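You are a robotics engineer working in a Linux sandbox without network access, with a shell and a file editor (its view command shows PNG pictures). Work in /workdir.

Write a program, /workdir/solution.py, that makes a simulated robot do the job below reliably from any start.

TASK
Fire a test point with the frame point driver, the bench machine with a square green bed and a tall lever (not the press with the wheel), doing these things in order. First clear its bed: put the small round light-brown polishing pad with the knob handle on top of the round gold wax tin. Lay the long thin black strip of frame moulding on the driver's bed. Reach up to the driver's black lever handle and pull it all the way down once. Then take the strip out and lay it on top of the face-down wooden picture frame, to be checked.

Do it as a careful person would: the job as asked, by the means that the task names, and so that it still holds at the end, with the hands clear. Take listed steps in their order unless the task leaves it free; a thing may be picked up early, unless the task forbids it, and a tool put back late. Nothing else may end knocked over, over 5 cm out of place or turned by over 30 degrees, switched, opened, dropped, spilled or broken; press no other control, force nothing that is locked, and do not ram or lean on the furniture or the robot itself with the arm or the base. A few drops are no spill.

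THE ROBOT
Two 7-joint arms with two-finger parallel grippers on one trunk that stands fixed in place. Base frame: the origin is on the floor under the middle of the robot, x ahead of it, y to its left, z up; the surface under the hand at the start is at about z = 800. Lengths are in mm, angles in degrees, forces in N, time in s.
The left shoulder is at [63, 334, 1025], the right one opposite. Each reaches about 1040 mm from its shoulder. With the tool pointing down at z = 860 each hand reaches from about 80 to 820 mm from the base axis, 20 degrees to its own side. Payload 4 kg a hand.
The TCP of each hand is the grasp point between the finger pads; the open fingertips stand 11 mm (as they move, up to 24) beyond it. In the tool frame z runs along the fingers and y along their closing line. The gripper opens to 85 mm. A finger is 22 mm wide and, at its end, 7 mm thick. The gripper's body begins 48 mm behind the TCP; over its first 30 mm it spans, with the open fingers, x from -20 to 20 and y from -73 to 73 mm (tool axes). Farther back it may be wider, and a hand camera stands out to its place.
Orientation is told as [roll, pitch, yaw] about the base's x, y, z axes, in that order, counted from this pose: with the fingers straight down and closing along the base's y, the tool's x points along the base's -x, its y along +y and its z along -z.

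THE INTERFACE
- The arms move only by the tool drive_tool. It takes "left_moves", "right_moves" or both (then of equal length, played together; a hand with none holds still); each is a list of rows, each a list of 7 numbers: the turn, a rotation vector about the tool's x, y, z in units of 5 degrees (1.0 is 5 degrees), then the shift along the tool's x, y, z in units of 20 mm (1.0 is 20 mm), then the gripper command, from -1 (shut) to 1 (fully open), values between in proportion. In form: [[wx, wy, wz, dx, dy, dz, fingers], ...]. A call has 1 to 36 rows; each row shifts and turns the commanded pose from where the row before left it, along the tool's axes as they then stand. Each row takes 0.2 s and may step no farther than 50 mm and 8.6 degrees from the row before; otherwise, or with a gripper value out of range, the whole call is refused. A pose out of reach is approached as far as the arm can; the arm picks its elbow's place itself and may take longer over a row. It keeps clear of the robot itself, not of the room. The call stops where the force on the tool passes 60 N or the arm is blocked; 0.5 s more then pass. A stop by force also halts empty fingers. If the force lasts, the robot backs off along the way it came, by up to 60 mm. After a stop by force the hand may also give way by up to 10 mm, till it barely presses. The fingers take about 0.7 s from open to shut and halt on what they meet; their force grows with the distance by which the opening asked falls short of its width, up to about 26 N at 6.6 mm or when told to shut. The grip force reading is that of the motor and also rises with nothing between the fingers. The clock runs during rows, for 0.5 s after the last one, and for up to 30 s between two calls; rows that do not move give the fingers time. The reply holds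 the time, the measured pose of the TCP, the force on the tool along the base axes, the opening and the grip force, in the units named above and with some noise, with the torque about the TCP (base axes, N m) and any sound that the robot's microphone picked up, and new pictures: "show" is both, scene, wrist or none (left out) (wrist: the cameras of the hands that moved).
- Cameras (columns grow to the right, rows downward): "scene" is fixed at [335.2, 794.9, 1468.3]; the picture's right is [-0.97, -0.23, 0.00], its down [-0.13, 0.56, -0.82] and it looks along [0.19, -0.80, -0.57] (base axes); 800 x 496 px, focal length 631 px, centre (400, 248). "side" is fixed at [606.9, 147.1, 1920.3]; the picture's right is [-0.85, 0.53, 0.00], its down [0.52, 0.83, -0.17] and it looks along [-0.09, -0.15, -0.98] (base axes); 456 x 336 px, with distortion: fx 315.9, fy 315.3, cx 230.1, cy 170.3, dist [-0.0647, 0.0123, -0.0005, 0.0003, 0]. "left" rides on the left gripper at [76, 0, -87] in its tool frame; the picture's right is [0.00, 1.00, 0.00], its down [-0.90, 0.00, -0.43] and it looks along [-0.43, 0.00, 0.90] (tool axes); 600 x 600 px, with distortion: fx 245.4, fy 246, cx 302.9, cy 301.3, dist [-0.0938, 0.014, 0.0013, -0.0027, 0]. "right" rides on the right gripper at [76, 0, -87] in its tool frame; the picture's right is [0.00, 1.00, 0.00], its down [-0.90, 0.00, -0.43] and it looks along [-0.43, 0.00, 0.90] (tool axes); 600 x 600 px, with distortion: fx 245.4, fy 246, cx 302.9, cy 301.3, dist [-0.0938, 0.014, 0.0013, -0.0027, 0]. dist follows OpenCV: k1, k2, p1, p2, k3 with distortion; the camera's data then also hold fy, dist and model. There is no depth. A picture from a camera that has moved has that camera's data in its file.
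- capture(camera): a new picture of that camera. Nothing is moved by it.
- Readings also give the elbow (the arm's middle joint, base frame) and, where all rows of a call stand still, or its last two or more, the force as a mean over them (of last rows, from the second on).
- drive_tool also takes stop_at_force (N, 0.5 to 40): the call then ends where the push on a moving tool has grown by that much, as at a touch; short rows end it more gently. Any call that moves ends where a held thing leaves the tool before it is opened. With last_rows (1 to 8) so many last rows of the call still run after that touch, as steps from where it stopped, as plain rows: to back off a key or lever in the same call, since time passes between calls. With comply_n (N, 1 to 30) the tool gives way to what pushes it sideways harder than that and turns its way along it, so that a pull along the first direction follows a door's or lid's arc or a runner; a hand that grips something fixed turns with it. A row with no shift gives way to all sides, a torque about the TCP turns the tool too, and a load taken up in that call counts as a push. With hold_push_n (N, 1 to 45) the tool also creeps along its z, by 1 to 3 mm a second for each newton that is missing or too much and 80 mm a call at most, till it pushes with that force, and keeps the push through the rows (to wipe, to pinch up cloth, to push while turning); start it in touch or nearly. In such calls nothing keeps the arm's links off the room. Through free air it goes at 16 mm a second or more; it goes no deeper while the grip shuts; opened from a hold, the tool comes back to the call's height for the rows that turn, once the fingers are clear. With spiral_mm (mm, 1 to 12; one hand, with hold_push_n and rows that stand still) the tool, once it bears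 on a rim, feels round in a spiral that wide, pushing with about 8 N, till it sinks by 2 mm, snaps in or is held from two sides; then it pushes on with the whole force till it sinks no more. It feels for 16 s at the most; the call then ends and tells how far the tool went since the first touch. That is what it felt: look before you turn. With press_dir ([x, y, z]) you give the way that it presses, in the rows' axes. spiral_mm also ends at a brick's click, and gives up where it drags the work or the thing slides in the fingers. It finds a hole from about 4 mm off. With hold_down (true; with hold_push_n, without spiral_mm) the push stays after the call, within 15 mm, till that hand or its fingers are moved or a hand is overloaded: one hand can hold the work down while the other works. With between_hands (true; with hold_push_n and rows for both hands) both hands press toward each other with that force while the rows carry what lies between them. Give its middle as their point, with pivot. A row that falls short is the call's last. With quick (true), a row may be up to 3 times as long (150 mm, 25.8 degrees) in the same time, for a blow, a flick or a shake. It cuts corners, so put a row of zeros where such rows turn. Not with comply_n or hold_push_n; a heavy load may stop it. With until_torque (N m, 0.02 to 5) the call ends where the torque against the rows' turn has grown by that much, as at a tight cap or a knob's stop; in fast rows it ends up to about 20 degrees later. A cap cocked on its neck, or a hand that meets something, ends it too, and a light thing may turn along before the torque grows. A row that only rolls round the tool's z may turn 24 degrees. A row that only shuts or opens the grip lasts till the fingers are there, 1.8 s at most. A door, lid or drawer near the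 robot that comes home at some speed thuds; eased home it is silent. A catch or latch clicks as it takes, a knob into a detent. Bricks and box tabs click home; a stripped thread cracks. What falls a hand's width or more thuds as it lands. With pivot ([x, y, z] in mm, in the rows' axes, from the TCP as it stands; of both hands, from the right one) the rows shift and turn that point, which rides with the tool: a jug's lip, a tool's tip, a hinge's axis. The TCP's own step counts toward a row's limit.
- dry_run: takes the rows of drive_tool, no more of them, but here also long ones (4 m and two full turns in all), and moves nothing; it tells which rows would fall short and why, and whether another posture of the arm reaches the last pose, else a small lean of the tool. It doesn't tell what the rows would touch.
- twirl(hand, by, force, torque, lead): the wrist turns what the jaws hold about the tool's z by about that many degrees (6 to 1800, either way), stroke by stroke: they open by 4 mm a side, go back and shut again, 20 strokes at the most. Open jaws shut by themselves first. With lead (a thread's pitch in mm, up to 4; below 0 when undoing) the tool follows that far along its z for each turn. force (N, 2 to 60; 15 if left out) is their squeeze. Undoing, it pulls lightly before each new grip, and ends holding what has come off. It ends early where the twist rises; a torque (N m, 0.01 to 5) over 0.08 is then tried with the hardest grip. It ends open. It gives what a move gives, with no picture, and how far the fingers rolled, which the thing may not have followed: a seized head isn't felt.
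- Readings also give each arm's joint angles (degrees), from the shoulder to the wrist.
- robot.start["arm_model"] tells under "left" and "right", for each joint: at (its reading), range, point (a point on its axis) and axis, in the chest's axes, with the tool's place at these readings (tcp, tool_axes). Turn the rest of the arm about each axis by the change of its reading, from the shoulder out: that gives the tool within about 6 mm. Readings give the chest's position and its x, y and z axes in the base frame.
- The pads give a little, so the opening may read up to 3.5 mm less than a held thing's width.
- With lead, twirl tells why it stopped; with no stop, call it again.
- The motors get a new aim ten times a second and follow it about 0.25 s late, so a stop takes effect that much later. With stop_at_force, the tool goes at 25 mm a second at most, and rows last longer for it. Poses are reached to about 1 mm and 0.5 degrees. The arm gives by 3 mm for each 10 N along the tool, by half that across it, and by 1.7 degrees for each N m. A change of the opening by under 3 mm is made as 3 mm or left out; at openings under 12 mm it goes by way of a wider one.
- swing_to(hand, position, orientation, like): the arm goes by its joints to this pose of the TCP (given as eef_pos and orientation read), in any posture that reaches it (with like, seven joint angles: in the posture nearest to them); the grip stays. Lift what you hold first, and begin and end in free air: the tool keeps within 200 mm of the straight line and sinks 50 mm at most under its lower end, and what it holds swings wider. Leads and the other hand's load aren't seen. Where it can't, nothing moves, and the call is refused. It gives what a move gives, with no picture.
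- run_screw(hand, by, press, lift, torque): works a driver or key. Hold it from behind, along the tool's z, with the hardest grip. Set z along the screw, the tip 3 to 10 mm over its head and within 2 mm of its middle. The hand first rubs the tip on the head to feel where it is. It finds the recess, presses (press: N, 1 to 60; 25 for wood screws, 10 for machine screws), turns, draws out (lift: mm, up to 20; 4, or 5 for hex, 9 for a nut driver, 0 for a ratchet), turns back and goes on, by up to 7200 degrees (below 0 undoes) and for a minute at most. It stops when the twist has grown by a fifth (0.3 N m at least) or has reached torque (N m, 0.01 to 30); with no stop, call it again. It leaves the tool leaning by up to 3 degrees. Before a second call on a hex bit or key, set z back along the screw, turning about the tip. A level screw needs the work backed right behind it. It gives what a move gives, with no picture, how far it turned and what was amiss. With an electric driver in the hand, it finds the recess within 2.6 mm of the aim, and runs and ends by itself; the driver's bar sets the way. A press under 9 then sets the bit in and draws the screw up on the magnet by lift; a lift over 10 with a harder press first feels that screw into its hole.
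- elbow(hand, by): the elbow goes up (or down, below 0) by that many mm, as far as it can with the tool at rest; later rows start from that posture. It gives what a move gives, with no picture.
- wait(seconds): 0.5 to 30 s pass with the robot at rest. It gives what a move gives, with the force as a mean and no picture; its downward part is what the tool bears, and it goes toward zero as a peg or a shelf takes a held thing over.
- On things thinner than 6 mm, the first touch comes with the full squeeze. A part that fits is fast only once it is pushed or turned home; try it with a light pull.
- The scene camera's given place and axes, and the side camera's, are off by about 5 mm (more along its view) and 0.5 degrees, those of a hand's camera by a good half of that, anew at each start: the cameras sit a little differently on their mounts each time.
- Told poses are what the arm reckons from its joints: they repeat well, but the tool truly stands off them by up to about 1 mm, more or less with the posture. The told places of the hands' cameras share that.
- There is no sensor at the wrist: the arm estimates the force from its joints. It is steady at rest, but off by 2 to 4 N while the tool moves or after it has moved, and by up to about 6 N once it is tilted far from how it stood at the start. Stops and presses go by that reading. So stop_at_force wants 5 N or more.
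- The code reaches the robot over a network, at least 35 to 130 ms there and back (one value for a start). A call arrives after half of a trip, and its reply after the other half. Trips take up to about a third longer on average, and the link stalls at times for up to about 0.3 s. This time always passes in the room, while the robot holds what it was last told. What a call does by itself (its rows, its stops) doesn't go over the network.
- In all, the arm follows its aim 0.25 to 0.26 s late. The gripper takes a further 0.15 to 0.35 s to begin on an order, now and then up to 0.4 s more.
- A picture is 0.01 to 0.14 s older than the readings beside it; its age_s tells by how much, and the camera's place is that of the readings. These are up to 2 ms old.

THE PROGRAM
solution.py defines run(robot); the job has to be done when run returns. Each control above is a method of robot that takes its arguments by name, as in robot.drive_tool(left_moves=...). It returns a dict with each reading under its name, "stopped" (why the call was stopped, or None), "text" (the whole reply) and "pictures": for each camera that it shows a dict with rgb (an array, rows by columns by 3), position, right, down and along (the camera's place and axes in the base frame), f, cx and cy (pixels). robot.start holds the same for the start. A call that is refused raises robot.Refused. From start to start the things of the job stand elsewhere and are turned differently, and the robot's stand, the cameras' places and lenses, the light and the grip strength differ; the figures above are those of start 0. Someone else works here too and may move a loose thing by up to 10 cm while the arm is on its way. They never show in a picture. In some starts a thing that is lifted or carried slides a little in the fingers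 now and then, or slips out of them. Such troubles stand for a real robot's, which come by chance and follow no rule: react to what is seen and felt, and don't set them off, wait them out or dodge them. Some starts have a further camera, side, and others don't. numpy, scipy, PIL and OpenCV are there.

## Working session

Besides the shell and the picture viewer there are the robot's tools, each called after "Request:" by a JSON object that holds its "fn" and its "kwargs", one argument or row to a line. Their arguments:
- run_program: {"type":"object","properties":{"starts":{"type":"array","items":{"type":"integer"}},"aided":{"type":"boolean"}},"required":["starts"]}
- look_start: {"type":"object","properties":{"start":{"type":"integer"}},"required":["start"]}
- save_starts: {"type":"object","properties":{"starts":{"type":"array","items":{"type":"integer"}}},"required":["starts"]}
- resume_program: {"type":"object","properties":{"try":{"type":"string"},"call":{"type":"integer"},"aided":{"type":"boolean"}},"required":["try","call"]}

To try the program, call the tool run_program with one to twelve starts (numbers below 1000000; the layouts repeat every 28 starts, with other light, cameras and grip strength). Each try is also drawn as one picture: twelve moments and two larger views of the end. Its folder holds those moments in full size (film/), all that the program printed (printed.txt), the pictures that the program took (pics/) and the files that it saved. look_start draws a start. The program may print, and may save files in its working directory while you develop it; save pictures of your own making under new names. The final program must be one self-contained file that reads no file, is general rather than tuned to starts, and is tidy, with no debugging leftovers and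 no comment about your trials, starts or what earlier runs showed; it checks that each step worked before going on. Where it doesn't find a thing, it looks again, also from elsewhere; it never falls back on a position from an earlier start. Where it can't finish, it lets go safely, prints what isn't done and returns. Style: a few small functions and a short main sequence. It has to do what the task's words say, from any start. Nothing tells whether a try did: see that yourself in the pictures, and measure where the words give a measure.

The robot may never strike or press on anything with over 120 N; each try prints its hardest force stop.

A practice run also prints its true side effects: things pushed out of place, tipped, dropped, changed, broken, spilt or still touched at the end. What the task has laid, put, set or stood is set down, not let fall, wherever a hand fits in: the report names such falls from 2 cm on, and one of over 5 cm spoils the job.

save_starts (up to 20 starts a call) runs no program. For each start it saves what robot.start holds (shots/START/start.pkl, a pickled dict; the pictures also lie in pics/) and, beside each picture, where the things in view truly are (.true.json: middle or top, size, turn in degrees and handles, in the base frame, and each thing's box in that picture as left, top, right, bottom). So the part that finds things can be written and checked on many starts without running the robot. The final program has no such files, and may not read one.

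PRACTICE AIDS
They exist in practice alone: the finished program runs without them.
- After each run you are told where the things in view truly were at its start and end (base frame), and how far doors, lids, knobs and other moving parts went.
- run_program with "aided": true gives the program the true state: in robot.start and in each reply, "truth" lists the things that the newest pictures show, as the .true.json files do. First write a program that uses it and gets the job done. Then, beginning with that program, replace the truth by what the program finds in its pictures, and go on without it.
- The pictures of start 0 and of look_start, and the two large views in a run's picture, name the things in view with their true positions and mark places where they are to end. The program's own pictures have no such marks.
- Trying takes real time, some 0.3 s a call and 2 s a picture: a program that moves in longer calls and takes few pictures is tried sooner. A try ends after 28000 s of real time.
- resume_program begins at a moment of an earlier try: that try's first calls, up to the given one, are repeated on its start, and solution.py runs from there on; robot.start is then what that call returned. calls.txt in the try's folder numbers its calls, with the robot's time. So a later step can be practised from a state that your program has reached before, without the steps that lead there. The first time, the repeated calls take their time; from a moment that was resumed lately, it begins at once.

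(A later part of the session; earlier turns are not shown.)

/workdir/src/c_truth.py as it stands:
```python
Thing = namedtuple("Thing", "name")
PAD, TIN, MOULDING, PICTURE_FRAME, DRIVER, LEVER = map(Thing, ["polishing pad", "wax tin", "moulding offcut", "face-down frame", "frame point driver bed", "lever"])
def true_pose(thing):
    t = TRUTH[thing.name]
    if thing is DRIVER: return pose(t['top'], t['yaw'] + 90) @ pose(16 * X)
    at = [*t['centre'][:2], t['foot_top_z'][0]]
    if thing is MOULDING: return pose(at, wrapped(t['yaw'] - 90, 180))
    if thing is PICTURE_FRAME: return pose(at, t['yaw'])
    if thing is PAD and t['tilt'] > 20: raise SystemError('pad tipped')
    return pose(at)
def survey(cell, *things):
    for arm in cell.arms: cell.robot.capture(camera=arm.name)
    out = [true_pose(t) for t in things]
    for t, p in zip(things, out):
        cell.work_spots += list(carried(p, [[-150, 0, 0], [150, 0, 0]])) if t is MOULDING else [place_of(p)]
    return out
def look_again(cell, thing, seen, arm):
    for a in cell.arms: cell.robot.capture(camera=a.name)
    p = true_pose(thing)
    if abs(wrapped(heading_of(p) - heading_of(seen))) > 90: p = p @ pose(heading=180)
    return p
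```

```bash
cd /workdir; cat src/build.sh; wc -l src/*.py; cat src/a_head.py src/b_arm.py
```

```text
#!/bin/bash
# build.sh truth|dev|final
cd /workdir/src
case $1 in
 truth) cat a_head.py b_arm.py c_truth.py d_plan.py e_job.py z_dev.py > ../solution.py;;
 dev) cat a_head.py b_arm.py c_see.py d_plan.py e_job.py z_dev.py > ../solution.py;;
 final) cat a_head.py b_arm.py c_see.py d_plan.py e_job.py | grep -v '^ *trace(' > ../solution.py;;
esac
python3 -c "import ast;ast.parse(open('/workdir/solution.py').read())"
  124 src/a_head.py
  126 src/b_arm.py
  372 src/c_see.py
   22 src/c_truth.py
  144 src/d_plan.py
  394 src/e_job.py
   29 src/z_dev.py
 1211 total
"""Fire a test point with the frame point driver.

The hand cameras find the things; every motion is rehearsed on a model of the arm before it is
made; every step is checked and, if need be, done again. Lengths in mm, angles in degrees.
"""
import math
from collections import namedtuple
from itertools import combinations

import cv2
import numpy as np
from scipy.optimize import least_squares, minimize
from scipy.spatial.transform import Rotation

HANDS = {"left": 1, "right": -1}
X, Y, Z = np.eye(3)
BENCH = 800.0               # height of the bench top
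CLUTTER = BENCH + 35        # top of books and the like
MACHINES = BENCH + 315      # top of the other bench machines
HIGH = BENCH + 420          # the tool is in free air from here up
WORK_ROOM = 230             # how far round the things of the job no other machine stands
LOOKOUTS = [(300, 260, 0), (520, 300, -80), (600, 240, -30)]    # x, y and heading of the left hand; the first is home

# The driver. Its frame lies in the middle of the bed's top, with x toward the column.
BED = np.array([270.0, 240.0, 22.0])
DRIVER_PARTS = [((0, 0, -11), BED), ((72, 0, 5.5), (8, 230, 11)),       # bed, fence
                ((50, 0, 57), (50, 44, 52)), ((100, 0, 42), (50, 50, 84))]  # head, column
PIVOT, LEVER_LENGTH, LEVER_REST, LEVER_TRAVEL = np.array([85.0, 0, 89]), 210.0, 18.0, 62.0
HANDLE_LENGTH, HANDLE_WIDTH = 90.0, 23.0
UNDER_RAM, BEFORE_RAM = 37.0, -20.0     # x of the strip for firing, and clear of the head

# The loose things. Their frames lie in the middle of their undersides.
STRIP = np.array([297.0, 22.0, 16.0])
FRAME = np.array([200.0, 160.0, 16.0])
TIN_RADIUS, TIN_HEIGHT, TIN_TOP = 45.0, 16.0, 13.0
PAD_RADIUS, KNOB_RADIUS, KNOB_HEIGHT = 25.0, 14.0, 46.0
PAD_TIPPED = 105.0          # the tilt of the pad when it lies on its side

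FINGER_TIP, FINGER_WIDTH, FULL_GAP = 23.6, 22.0, 85.0


class Trouble(Exception):
    """A step did not go as it should."""


# ---------------------------------------------------------------- poses (4 x 4 matrices)

def pose(at=(0, 0, 0), heading=0.0, pitch=0.0):
    """Turned to the heading, with its x raised by the pitch."""
    c, s = math.cos(math.radians(heading)), math.sin(math.radians(heading))
    level, up = math.cos(math.radians(pitch)), math.sin(math.radians(pitch))
    return np.array([[c * level, -s, -c * up, at[0]], [s * level, c, -s * up, at[1]],
                     [up, 0, level, at[2]], [0, 0, 0, 1.0]])


def tool_pose(at, heading, lean):
    """Fingers down and leaning toward the heading, the camera on the side that they lean to."""
    return pose(at, heading, lean) @ np.diag([1.0, -1, -1, 1])


def shifted(start, by):
    result = start.copy()
    result[:3, 3] += by
    return result


def backed(tool, by):
    return shifted(tool, -by * tool[:3, 2])


def carried(frame, points):
    return np.asarray(points, float) @ np.swapaxes(frame[..., :3, :3], -1, -2) + frame[..., None, :3, 3]


def place_of(frame):
    return frame[..., :3, 3]


def heading_of(frame):
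    return np.degrees(np.arctan2(-frame[0, 1], frame[1, 1]))


def pitch_of(frame):
    return np.degrees(np.arctan2(frame[2, 0], frame[2, 2]))


def apart(a, b):
    return np.linalg.norm(place_of(a) - place_of(b), axis=-1)


def wrapped(angle, period=360.0):
    return (angle + period / 2) % period - period / 2


def turn_between(a, b):
    return Rotation.from_matrix(np.swapaxes(a[..., :3, :3], -1, -2) @ b[..., :3, :3]).as_rotvec()


def steps_between(a, b, length, angle):
    """Poses from a (left out) to b, at most that length and angle apart."""
    turn = turn_between(a, b)
    turned = np.degrees(np.linalg.norm(turn, axis=-1))
    count = int(np.ceil(max(np.max(apart(a, b)) / length, np.max(turned) / angle, 1)))
    for part in np.arange(1, count + 1) / count:
        step = a + part * (b - a)
        step[..., :3, :3] = a[..., :3, :3] @ Rotation.from_rotvec(part * turn).as_matrix()
        yield step


def distance_to_segment(points, a, b):
    along = np.clip((points - a) @ (b - a) / max((b - a) @ (b - a), 1e-9), 0, 1)
    return np.linalg.norm(points - a - along[..., None] * (b - a), axis=-1)


def distance_to_box(points, middle, size):
    beyond = np.abs(points - middle) - np.asarray(size) / 2
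    return np.linalg.norm(np.maximum(beyond, 0), axis=-1) + np.minimum(beyond.max(-1), 0)


def lever_pose(driver, pulled):
    """The handle's middle, with z along the lever and y along the handle."""
    return driver @ pose(PIVOT, 0, LEVER_REST + pulled) @ pose(LEVER_LENGTH * Z)


# ---------------------------------------------------------------- the arms

class Arm:
    """One arm: its model, its readings and its moves."""

    UPPER_ARM = [(0.4, 55), (0.6, 55), (0.8, 58), (1.0, 72)]            # share of its length, radius
    FOREARM = [(0.2, 55), (0.4, 48), (0.6, 50), (0.8, 54), (1.0, 60)]
    HAND = np.array([[0, 0, -260, 50], [0, 0, -210, 45], [0, 0, -165, 47], [0, 0, -115, 42],
                     [0, 0, -78, 36], [55, 0, -165, 38], [76, 0, -102, 34], [0, 45, -62, 25],
                     [0, -45, -62, 25], [0, 26, -25, 17], [0, -26, -25, 17]], float)

    def __init__(self, robot, name):
        self.robot, self.name, self.side = robot, name, HANDS[name]
        model = robot.start["arm_model"][name]
        chest = pose(robot.start["chest position"])
        chest[:3, :3] = np.transpose(robot.start["chest axes"])
        self.zero, self.limits = np.radians(model["at"]), np.radians(model["range"])
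        self.points = carried(chest, model["point"])
        self.axes = model["axis"] @ chest[:3, :3].T
        self.axes /= np.linalg.norm(self.axes, axis=1, keepdims=True)
        self.tool = chest @ pose(model["tcp"])
        self.tool[:3, :3] = chest[:3, :3] @ np.transpose(model["tool_axes"])
        self.opening, self.holding, self.grip = FULL_GAP, None, None
        self.mount, self.wood = np.zeros(6), np.zeros(3)    # its camera's error, and the bench's colour in it
        self.read(robot.start)
        self.aim = self.at
        self.rest = self.posture_for(self.lookout(LOOKOUTS[0]))

    def lookout(self, place):
        x, y, heading = place
        return tool_pose([x, y * self.side, HIGH + 50], heading * self.side, 25)

    def read(self, reply):
        self.at = pose(reply[self.name + "_eef_pos"])
        turned = Rotation.from_euler("xyz", reply[self.name + "_orientation"], degrees=True)
        self.at[:3, :3] = turned.as_matrix() @ np.diag([-1.0, 1, -1])
        self.joints = np.radians(reply[self.name + "_joint angles"])
        self.gap = reply[self.name + "_finger_gap"]
        self.force = np.array(reply[self.name + "_contact_force"])

    def forward(self, joints):
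        """Tool poses, joint places and joint axes for many postures at once."""
        link, points, axes = np.tile(np.eye(4), (len(joints), 1, 1)), [], []
        for point, axis, angle in zip(self.points, self.axes, (joints - self.zero).T):
            points.append(link[:, :3, :3] @ point + place_of(link))
            axes.append(link[:, :3, :3] @ axis)
            link[:, :3, :3] = link[:, :3, :3] @ Rotation.from_rotvec(np.outer(angle, axis)).as_matrix()
            link[:, :3, 3] = points[-1] - link[:, :3, :3] @ point
        return link @ self.tool, np.stack(points, 1), np.stack(axes, 1)

    def solve(self, joints, goals, rounds):
        """Brings the postures to the goals by the least joint motion, as the robot does."""
        for _ in range(rounds):
            tool, points, axes = self.forward(joints)
            turn = (tool[:, :3, :3] @ turn_between(tool, goals)[..., None])[..., 0]
            error = np.hstack([(place_of(goals) - place_of(tool)) / 300, turn])
            rates = np.concatenate([np.cross(axes, place_of(tool)[:, None] - points) / 300, axes], 2)
            normal = np.swapaxes(rates, 1, 2) @ rates + 1e-3 * np.eye(6)
            step = (rates @ np.linalg.solve(normal, error[..., None]))[..., 0]
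            step /= np.maximum(1, np.abs(step).max(1, keepdims=True) / 0.4)
            joints = np.clip(joints + step, *self.limits.T)
        return joints

    def posture_for(self, goal):
        """The posture with the elbow up and the wrist unwound."""
        return self.solve(np.radians([[0, 0, 0, 80, 0, 80, 0]]), goal[None], 30)[0]

    def spare(self, joints):
        """How far the postures are from a joint's limit, a straight elbow or a locked wrist or shoulder."""
        limit = np.minimum(joints - self.limits[:, 0], self.limits[:, 1] - joints).min(1)
        lock = np.hypot(np.sin(joints[:, [1, 5]]), np.cos(joints[:, [2, 4]])).min(1)
        return np.min([np.degrees(limit), np.degrees(joints[:, 3]) - 15, 0.5 * np.degrees(lock) - 4], 0)

    def balls(self, joints):
        """Tool poses, and the arm as balls: their middles and radii."""
        tool, points, _ = self.forward(joints)
        shoulder, elbow, wrist = points[:, 1], points[:, 3], points[:, 5]
        links = [shoulder + part * (elbow - shoulder) for part, _ in self.UPPER_ARM]
        links += [elbow + part * (wrist - elbow) for part, _ in self.FOREARM]
        middles = np.concatenate([np.stack(links, 1), carried(tool, self.HAND[:, :3])], 1)
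        return tool, middles, np.r_[[r for _, r in self.UPPER_ARM + self.FOREARM], self.HAND[:, 3]]

    def drive(self, way, step=30.0, **options):
        """Moves through the poses; returns why the move was stopped, if it was."""
        rows, last = [], self.aim
        fingers = 2 * self.opening / FULL_GAP - 1
        for goal in way:
            for following in steps_between(last, goal, step, 6.0):
                shift = last[:3, :3].T @ (place_of(following) - place_of(last))
                rows.append(np.r_[np.degrees(turn_between(last, following)) / 5, shift / 20, fingers].tolist())
                last = following
        for first in range(0, len(rows), 36):
            reply = self.robot.drive_tool(**{self.name + "_moves": rows[first:first + 36]}, **options)
            self.read(reply)
            stopped = reply["stopped"] or ("out of reach" if "out of reach" in reply["text"] else None)
            if stopped:
                break
        self.aim = self.at if stopped else last
        if self.holding and (self.gap < 8 or "left the tool" in (stopped or "")):
            lost, self.holding = self.holding, None
            raise Trouble(f"the {lost.name} slipped out of the fingers")
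        return stopped

    def move(self, *way):
        stopped = self.drive(way, 20.0 if self.holding else 30.0)
        if stopped:
            raise Trouble(f"the {self.name} arm did not get through: {stopped}")

    def feel(self, goal, step=2.0, force=7.0):
        """Creeps toward the goal; tells whether the tool met something."""
        return bool(self.drive([goal], step, stop_at_force=force))

    def set_fingers(self, opening):
        self.opening, self.holding = opening, None
        self.drive([self.aim])

    def swing(self, goal, posture):
        turned = Rotation.from_matrix(goal[:3, :3] @ np.diag([-1.0, 1, -1]))
        self.read(self.robot.swing_to(hand=self.name, position=place_of(goal).tolist(),
                                      orientation=turned.as_euler("xyz", degrees=True).tolist(),
                                      like=np.degrees(posture).tolist()))
        self.aim = self.at
        if apart(self.at, goal) > 10:
            raise Trouble(f"the {self.name} arm did not swing to its place")
```

```bash
cd /workdir; cat src/c_see.py
```

```text
# ---------------------------------------------------------------- what the things look like

def block(middle, size):
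    return np.array([(x, y, z) for x in (-1, 1) for y in (-1, 1) for z in (-1, 1)]) * np.array(size) / 2 + middle


def turned_part(*outline):
    """The corners of a round part, given as radii and heights."""
    angles = np.radians(np.arange(0, 360, 15))
    return np.array([(radius * np.cos(a), radius * np.sin(a), z) for radius, z in outline for a in angles])


# Colours relative to the bench's wood, as logarithms: brightness, red / green, blue / green.
# Each has its look in shade, in plain light and with gloss, and how far it may stray from these.
COLOURS = {
    "wood": [(-0.6, 0.07, -0.14), (-0.15, 0.015, -0.02), (0.2, -0.03, 0.05), (0.2, 0.05, 0.11)],
    "green": [(-1.2, -0.43, -0.08), (-0.45, -0.45, 0.12), (0.1, -0.29, 0.24), (0.3, 0.10, 0.13)],
    "black": [(-1.9, -0.03, 0.10), (-1.2, -0.11, 0.24), (-0.5, -0.16, 0.31), (0.3, 0.11, 0.18)],
    "gold": [(-1.0, 0.18, -0.80), (-0.3, 0.04, -0.45), (0.05, 0.02, -0.42), (0.3, 0.12, 0.22)],
    "beech": [(-0.7, 0.16, -0.20), (-0.15, 0.08, -0.03), (0.22, 0.04, 0.0), (0.2, 0.05, 0.12)],
    "felt": [(-0.5, -0.07, 0.12), (-0.1, -0.11, 0.17), (0.2, -0.11, 0.17), (0.2, 0.06, 0.10)],
    "rim": [(-0.5, 0.12, -0.05), (-0.15, 0.10, 0.02), (0.05, 0.08, 0.04), (0.2, 0.06, 0.11)],
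    "board": [(-0.9, 0.05, 0.0), (-0.5, 0.025, 0.06), (-0.3, 0.02, 0.07), (0.17, 0.05, 0.09)],
}

HANDLE = carried(lever_pose(np.eye(4), 0), turned_part(
    (HANDLE_WIDTH / 2, -HANDLE_LENGTH / 2), (HANDLE_WIDTH / 2, HANDLE_LENGTH / 2))[:, [0, 2, 1]])
ROD = carried(lever_pose(np.eye(4), 0), turned_part((7, 0), (7, -LEVER_LENGTH)))


class Thing:
    """A thing of the job, as the cameras know it.

    parts: convex, each with its colour.  top: length, width and height of what is searched for.
    stances: height, heading and pitch of the ways it can rest.
    play: the first steps in x, y, z, heading and pitch when its pose is fitted.
    """

    def __init__(self, name, parts, top, play, stances=((0, 0, 0),)):
        self.name, self.top, self.play, self.stances = name, top, np.array(play, float), stances
        self.parts = [points for points, _ in parts]
        self.colours = [colour for _, colour in parts]


DRIVER = Thing("point driver", [(block(*DRIVER_PARTS[part]), "green") for part in (0, 3, 2)] + [(HANDLE, "black")],
               BED, (8, 8, 0, 3, 0), [(BED[2], heading, 0) for heading in (0, 90, 180, 270)])
TIN = Thing("wax tin", [(turned_part((TIN_RADIUS, 0), (TIN_RADIUS, TIN_HEIGHT)), "gold")],
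            (80, 80, TIN_TOP), (6, 6, 0, 0, 0))
PICTURE_FRAME = Thing("picture frame", [(block(FRAME * Z / 2, FRAME), "rim"),
                                        (block((0, 0, 14), (FRAME[0] - 36, FRAME[1] - 36, 0)), "board")],
                      FRAME, (6, 6, 0, 3, 0))
MOULDING = Thing("strip", [(block((0, 0, 7), STRIP - 2 * Z), "black")], STRIP - 4 * Z, (10, 5, 6, 2, 2))
PAD = Thing("polishing pad", [(turned_part((PAD_RADIUS, 0), (PAD_RADIUS, 9)), "felt"),
                              (turned_part((23, 9), (23, 12), (11, 20)), "beech"),
                              (turned_part((10, 20), (KNOB_RADIUS, KNOB_HEIGHT), (11, 50)), "beech")],
            (40, 40, 20), (5, 5, 0, 20, 0), [(0, 0, 0)] + [(26, heading, -PAD_TIPPED) for heading in range(0, 360, 45)])


# ---------------------------------------------------------------- seeing

MAP_STEP = 4.0
MAP = np.dstack(np.mgrid[160:1040:MAP_STEP, -760:760:MAP_STEP])


class View:
    """A picture of a hand's camera, straightened, and which of its pixels show the bench unhidden."""

    SIZE, FOCAL = 840, 300.0

    def __init__(self, picture, arm):
        lens = np.array([[picture["f"], 0, picture["cx"]], [0, picture["fy"], picture["cy"]], [0, 0, 1]])
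        straight = np.array([[self.FOCAL, 0, self.SIZE / 2], [0, self.FOCAL, self.SIZE / 2], [0, 0, 1]])
        maps = cv2.initUndistortRectifyMap(lens, np.array(picture["dist"]), None, straight,
                                           (self.SIZE, self.SIZE), cv2.CV_32FC1)
        rgb = cv2.GaussianBlur(picture["rgb"].astype(np.float32), (0, 0), 0.8)
        red, green, blue = cv2.split(np.log(cv2.remap(rgb, *maps, cv2.INTER_LINEAR) + 4))
        self.colours = np.dstack([(red + green + blue) / 3, red - green, blue - green])
        self.known = cv2.remap(np.ones(rgb.shape[:2], np.uint8), *maps, cv2.INTER_NEAREST)
        self.told = np.array(picture["position"]), np.array([picture["right"], picture["down"], picture["along"]])
        self.maps = {}
        self.mount(arm.mount)
        self.hide(gripper_parts(arm))

    def mount(self, error):
        """Corrects the camera's told place by a turn and a shift in its own axes."""
        place, axes = self.told
        self.place, self.axes = place + error[3:] @ axes, Rotation.from_rotvec(error[:3]).as_matrix() @ axes

    def rays(self, pixels):
        own = np.c_[pixels - self.SIZE / 2, np.full(len(pixels), self.FOCAL)]
        return own / np.linalg.norm(own, axis=1, keepdims=True) @ self.axes

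    def landmarks(self):
        grey = cv2.normalize(np.exp(self.colours[..., 0] / 2), None, 0, 255, cv2.NORM_MINMAX, cv2.CV_8U)
        points, marks = cv2.SIFT_create(contrastThreshold=0.015).detectAndCompute(grey, cv2.erode(self.known, np.ones((9, 9))))
        return np.array([point.pt for point in points]), marks

    def project(self, points):
        own = (points - self.place) @ self.axes.T
        return self.FOCAL * own[..., :2] / np.maximum(own[..., 2:], 10) + self.SIZE / 2

    def outline(self, points):
        return cv2.convexHull(self.project(points).astype(np.float32))[:, 0]

    def hide(self, parts):
        for points in parts:
            if ((points - self.place) @ self.axes[2]).max() > 10:
                outline = self.outline(points).round().astype(np.int32)
                cv2.fillConvexPoly(self.known, outline, 0)
                cv2.polylines(self.known, [outline], True, 0, 7)

    def from_above(self, image, height):
        """The image laid out on the map of the bench."""
        where = self.project(np.dstack([MAP, height + np.zeros(MAP.shape[:2])])).astype(np.float32)
        return cv2.remap(image, where, None, cv2.INTER_LINEAR)

    def wood(self):
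        """The commonest warm colour on the bench."""
        colours = self.from_above(self.colours, BENCH)[(self.from_above(self.known, BENCH) > 0) & (MAP[..., 0] > 380)]
        colours = colours[(colours[:, 1] > 0.08) & (colours[:, 2] < -0.2)]
        middle = np.median(colours, 0)
        for _ in range(5):
            middle = np.median(colours[(np.abs(colours - middle) < [0.4, 0.05, 0.1]).all(1)], 0)
        return middle

    def nearness(self, colour):
        *looks, stray = np.array(COLOURS[colour], np.float32)
        off = [distance_to_segment(self.colours / stray, a / stray, b / stray) for a, b in zip(looks, looks[1:])]
        return np.exp(-2.5 * np.min(off, 0) ** 2).astype(np.float32)

    def likeness(self, colour):
        """For each pixel, from 0 to 1, how much it looks like that colour rather than like the bench."""
        if not self.maps:
            self.maps["wood"] = self.nearness("wood")
        if colour not in self.maps:
            near = self.nearness(colour)
            self.maps[colour] = near / (near + self.maps["wood"] + 0.06)
        return self.maps[colour]

    def paint(self, thing, where):
        """The thing's parts (1, 2, ...) and a band round each (101, 102, ...), in a window of the picture."""
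        outlines = [self.outline(carried(where, points)) for points in thing.parts]
        band = int(np.clip(self.FOCAL * 7 / np.linalg.norm(place_of(where) - self.place), 4, 12))
        low = np.clip(np.vstack(outlines).min(0) - band, 0, self.SIZE - 1).astype(int)
        high = np.clip(np.vstack(outlines).max(0) + band + 1, low + 1, self.SIZE).astype(int)
        labels = np.zeros((high - low)[::-1], np.uint8)
        from_top = (self.place - place_of(where)) @ where[:3, 2] > 0
        fine = [(label, ((outline - low) * 16).astype(np.int32)) for label, outline in enumerate(outlines, 1)]
        for label, outline in fine[::1 if from_top else -1]:
            cv2.polylines(labels, [outline], True, 100 + label, 2 * band, shift=4)
        for label, outline in fine[::1 if from_top else -1]:
            cv2.fillConvexPoly(labels, outline, label, shift=4)
        return labels, np.s_[low[1]:high[1], low[0]:high[0]], max(map(cv2.contourArea, outlines))

    def match(self, thing, where):
        """How well the thing in that pose stands out in the picture, and how much of it is in sight."""
        labels, window, area = self.paint(thing, where)
        labels *= self.known[window]
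        inside, around = [np.concatenate([self.likeness(colour)[window][labels == label]
                                          for label, colour in enumerate(thing.colours, first)]) for first in (1, 101)]
        if not inside.size or not around.size:
            return 0.0, 0.0
        return inside.mean() - around.mean(), min(1.0, inside.size / area)


def gripper_parts(arm):
    """The fingers with their links, and the gripper's body."""
    inner = arm.gap / 2
    fingers = [np.vstack([block((0, side * (inner + 5), 2), (FINGER_WIDTH, 11, 2 * FINGER_TIP - 4)),
                          block((0, side * (inner + 18), -24), (36, 36, 0))]) for side in (-1, 1)]
    links = [np.vstack([block((0, side * (inner + 18), -24), (36, 36, 0)),
                        block((0, side * 45, -75), (40, 90, 0))]) for side in (-1, 1)]
    return [carried(arm.at, part) for part in fingers + links + [block((0, 0, -70), (50, 90, 44))]]


def mount_error(views):
    """How a camera really sits on its hand: so that rays to the same landmarks meet."""
    pairs = []
    for (a, (in_a, marks_a)), (b, (in_b, marks_b)) in combinations([(view, view.landmarks()) for view in views], 2):
        same = [best for best, second in cv2.BFMatcher().knnMatch(marks_a, marks_b, 2)
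                if best.distance < 0.8 * second.distance]
        pairs.append((a, in_a[[match.queryIdx for match in same]], b, in_b[[match.trainIdx for match in same]]))

    def misses(error, scale):
        for view in views:
            view.mount(error)
        found = [error / [0.005, 0.005, 0.005, 3, 3, 3]]
        for a, in_a, b, in_b in pairs:
            normal = np.cross(b.place - a.place, a.rays(in_a))
            miss = View.FOCAL * np.sum(normal * b.rays(in_b), 1) / np.linalg.norm(normal, axis=1)
            found.append(miss / np.hypot(1, miss / scale))
        return np.concatenate(found)

    error = np.zeros(6)
    for scale in (4.0, 1.0):
        error = least_squares(misses, error, x_scale="jac", args=(scale,)).x
    return error


def take_view(cell, arm, whole_driver=False):
    view = View(cell.robot.capture(camera=arm.name)["pictures"][arm.name], arm)
    view.colours -= arm.wood
    if arm.holding:
        view.hide([carried(arm.at @ np.linalg.inv(arm.grip), part) for part in arm.holding.parts])
    if not whole_driver:
        hide_driver(cell, view)
    return view


def hide_driver(cell, view):
    view.hide([carried(cell.places[DRIVER], part) for part in DRIVER.parts[1:] + [ROD]])


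def ground(cell, thing, spots):
    """The height of what the thing would rest on at these spots."""
    height = np.full(spots.shape[:-1], BENCH)
    for support in (PICTURE_FRAME, TIN, DRIVER) if thing in (PAD, MOULDING) else ():
        if support in cell.places:
            own = (spots - place_of(cell.places[support])[:2]) @ cell.places[support][:2, :2]
            height[(np.abs(own) < np.array(support.top[:2]) / 2).all(-1)] = BENCH + support.top[2]
    return height


def likely_spots(cell, thing, views, allowed):
    """Where on the map of the bench a patch of the thing's colours, size and shape stands out."""
    height = ground(cell, thing, MAP) + thing.top[2]
    seen = [[view.from_above(view.likeness(colour) * view.known, height) for colour in set(thing.colours)]
            for view in views]
    seen = sum(cv2.morphologyEx(layer, cv2.MORPH_OPEN, np.ones((3, 3))) for layers in seen for layer in layers)
    seen /= np.maximum(1, sum(view.from_above(view.known.astype(np.float32), height) for view in views))
    length, width, _ = thing.top
    reach = np.ceil((np.hypot(length, width) / 2 + 20) / MAP_STEP)
    offsets = MAP_STEP * np.dstack(np.mgrid[-reach:reach + 1, -reach:reach + 1])
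    headings = np.arange(0, 180, 90 if length == width else 3 if length > 4 * width else 8)
    scores = []
    for heading in headings:
        own = offsets @ pose(heading=heading)[:2, :2]
        outside = distance_to_box(own, 0, (length, width))
        band = (outside > 4) & (outside < 18)
        inner, *sides = [cv2.filter2D(seen, -1, area / area.sum(), borderType=cv2.BORDER_CONSTANT)
                         for area in (outside <= 0, band & (own[..., 1] > 0), band & (own[..., 1] < 0))]
        scores.append(inner - np.maximum(*sides))
    best = np.where(allowed, np.max(scores, 0), -1)
    for _ in range(6):
        peak = np.unravel_index(np.argmax(best), best.shape)
        yield MAP[peak], headings[np.argmax([score[peak] for score in scores])]
        best[np.linalg.norm(MAP - MAP[peak], axis=-1) < 20 + length / 4] = -1


def score_of(thing, views, where):
    contrast, in_sight = np.transpose([view.match(thing, where) for view in views])
    return contrast @ in_sight / (in_sight.sum() + 0.1)


def fit(thing, views, start):
    """The pose near that start in which the thing matches the views best, and its score.

    One view alone tells nothing new of height and pitch.
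    """
    play = thing.play * ([1, 1, 0, 1, 0] if len(views) == 1 else 1)
    free, stiff = np.diag(play)[play > 0], np.array([0.001, 0.001, 0.004, 0.001, 0.004])[play > 0]

    def moved(steps):
        *shift, turn, pitch = steps @ free
        at = place_of(start) + pose(heading=heading_of(start))[:3, :3] @ shift
        return pose(at, heading_of(start) + turn, pitch_of(start) + pitch)

    def cost(steps):
        return stiff @ steps ** 2 - score_of(thing, views, moved(steps))

    steps = np.zeros(len(free))
    for size in (1.5, -0.6):
        simplex = steps + size * np.vstack([np.zeros(len(free)), np.eye(len(free))])
        steps = minimize(cost, steps, method="Nelder-Mead", options=dict(
            initial_simplex=simplex, xatol=0.05, fatol=0.002, maxfev=200)).x
    return score_of(thing, views, moved(steps)), moved(steps)


def locate(cell, thing, views, within=np.inf):
    """The best score and pose of the thing in the views, within that distance of its last place."""
    last = cell.places.get(thing, cell.places.get(DRIVER, np.eye(4)))
    starts = []
    for spot, heading in likely_spots(cell, thing, views, np.linalg.norm(MAP - place_of(last)[:2], axis=-1) < within):
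        for height, turn, pitch in thing.stances:
            start = pose([*spot, ground(cell, thing, spot) + height], heading + turn, pitch)
            starts.append(shifted(start, -thing.top[2] * start[:3, 2] * [1, 1, 0]))
    starts.sort(key=lambda start: -score_of(thing, views, start))
    found = [fit(thing, views, start) for start in starts[:max(3, len(starts) // 5)]]
    if thing in cell.places:
        score, where = fit(thing, views, last)
        found.append((score + 0.03, where))
    return max(found, key=lambda each: each[0])


def go_to_lookout(arm, lookout):
    goal = arm.lookout(lookout)
    if apart(arm.at, goal) > 5:
        arm.swing(goal, arm.posture_for(goal))


def find(cell, thing, views, least):
    """Notes the thing's place if it shows well enough in the views."""
    score, where = locate(cell, thing, views)
    trace('find', thing.name, round(score, 2), place_of(where).round(1), round(heading_of(where), 1), round(pitch_of(where), 1))
    if score >= least:
        cell.places[thing] = settled(cell, thing, where)
        for view in views if thing is DRIVER else ():
            hide_driver(cell, view)
    return score >= least


def settled(cell, thing, where):
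    """A thing that seems to lie almost flat on a known surface does lie flat on it."""
    x, y, z = place_of(where)
    height = ground(cell, thing, np.array([x, y]))
    return pose([x, y, height], heading_of(where)) if abs(z - height) < 6 and abs(pitch_of(where)) < 2 else where


def survey(cell, *things):
    """Finds the things with both hands' cameras, from further lookouts if need be."""
    views, missing = [], list(things)
    for lookout, least in zip(LOOKOUTS, (0.45, 0.38, 0.3)):
        for arm in cell.arms:
            go_to_lookout(arm, lookout)
        views += [take_view(cell, arm, DRIVER in things) for arm in cell.arms]
        if DRIVER in things and DRIVER not in missing:
            for view in views[-2:]:
                hide_driver(cell, view)
        while missing and find(cell, missing[0], views, least):
            missing.pop(0)
        if not missing:
            break
    for arm in cell.arms:
        go_to_lookout(arm, LOOKOUTS[0])
    if missing:
        raise Trouble(f"the {missing[0].name} is not to be seen")
    return [cell.places[thing] for thing in things]


def look_again(cell, thing, arm):
    """Looks at the thing from close by; tells whether it is still where it was."""
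    seen = cell.places[thing]
    score, now = locate(cell, thing, [take_view(cell, arm)], 150)
    trace('again', thing.name, round(score, 2), place_of(now).round(1), round(heading_of(now), 1), round(pitch_of(now), 1))
    if score < 0.18:
        raise Trouble(f"the {thing.name} is no longer to be seen")
    if thing in (PAD, TIN) and now[2, 2] > 0.9:
        now = pose(place_of(now), heading_of(seen))
    elif abs(wrapped(heading_of(now) - heading_of(seen))) > 90:
        now = now @ pose(heading=180)
    cell.places[thing] = now
    return apart(now, seen) < 15 and np.degrees(np.linalg.norm(turn_between(now, seen))) < 20


def get_ready(cell):
    """Trues the cameras up on a round of the lookouts, and finds the things and the wall."""
    for arm in cell.arms:
        arm.wood = np.zeros(3)
        views = [take_view(cell, arm, True)]
        arm.move(shifted(arm.aim, max(0, HIGH - place_of(arm.aim)[2]) * Z))
        for lookout in LOOKOUTS[::-1]:
            go_to_lookout(arm, lookout)
            views.append(take_view(cell, arm, True))
        arm.mount, arm.wood = mount_error(views), views[-1].wood()
        trace('mount', arm.name, np.degrees(arm.mount[:3]).round(2), arm.mount[3:].round(1))
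    _, tin, frame, strip = survey(cell, DRIVER, TIN, PICTURE_FRAME, MOULDING)
    cell.work_spots = [place_of(tin), place_of(frame), *carried(strip, [-STRIP * X / 2, STRIP * X / 2])]
    view = take_view(cell, cell.arms[0])
    wooden = view.from_above(view.nearness("wood") * view.known, BENCH).mean(1) > 0.1
    cell.wall = MAP[wooden, 0, 0].max(initial=place_of(tin)[0] + TIN_RADIUS)
    trace('wall', cell.wall)
```

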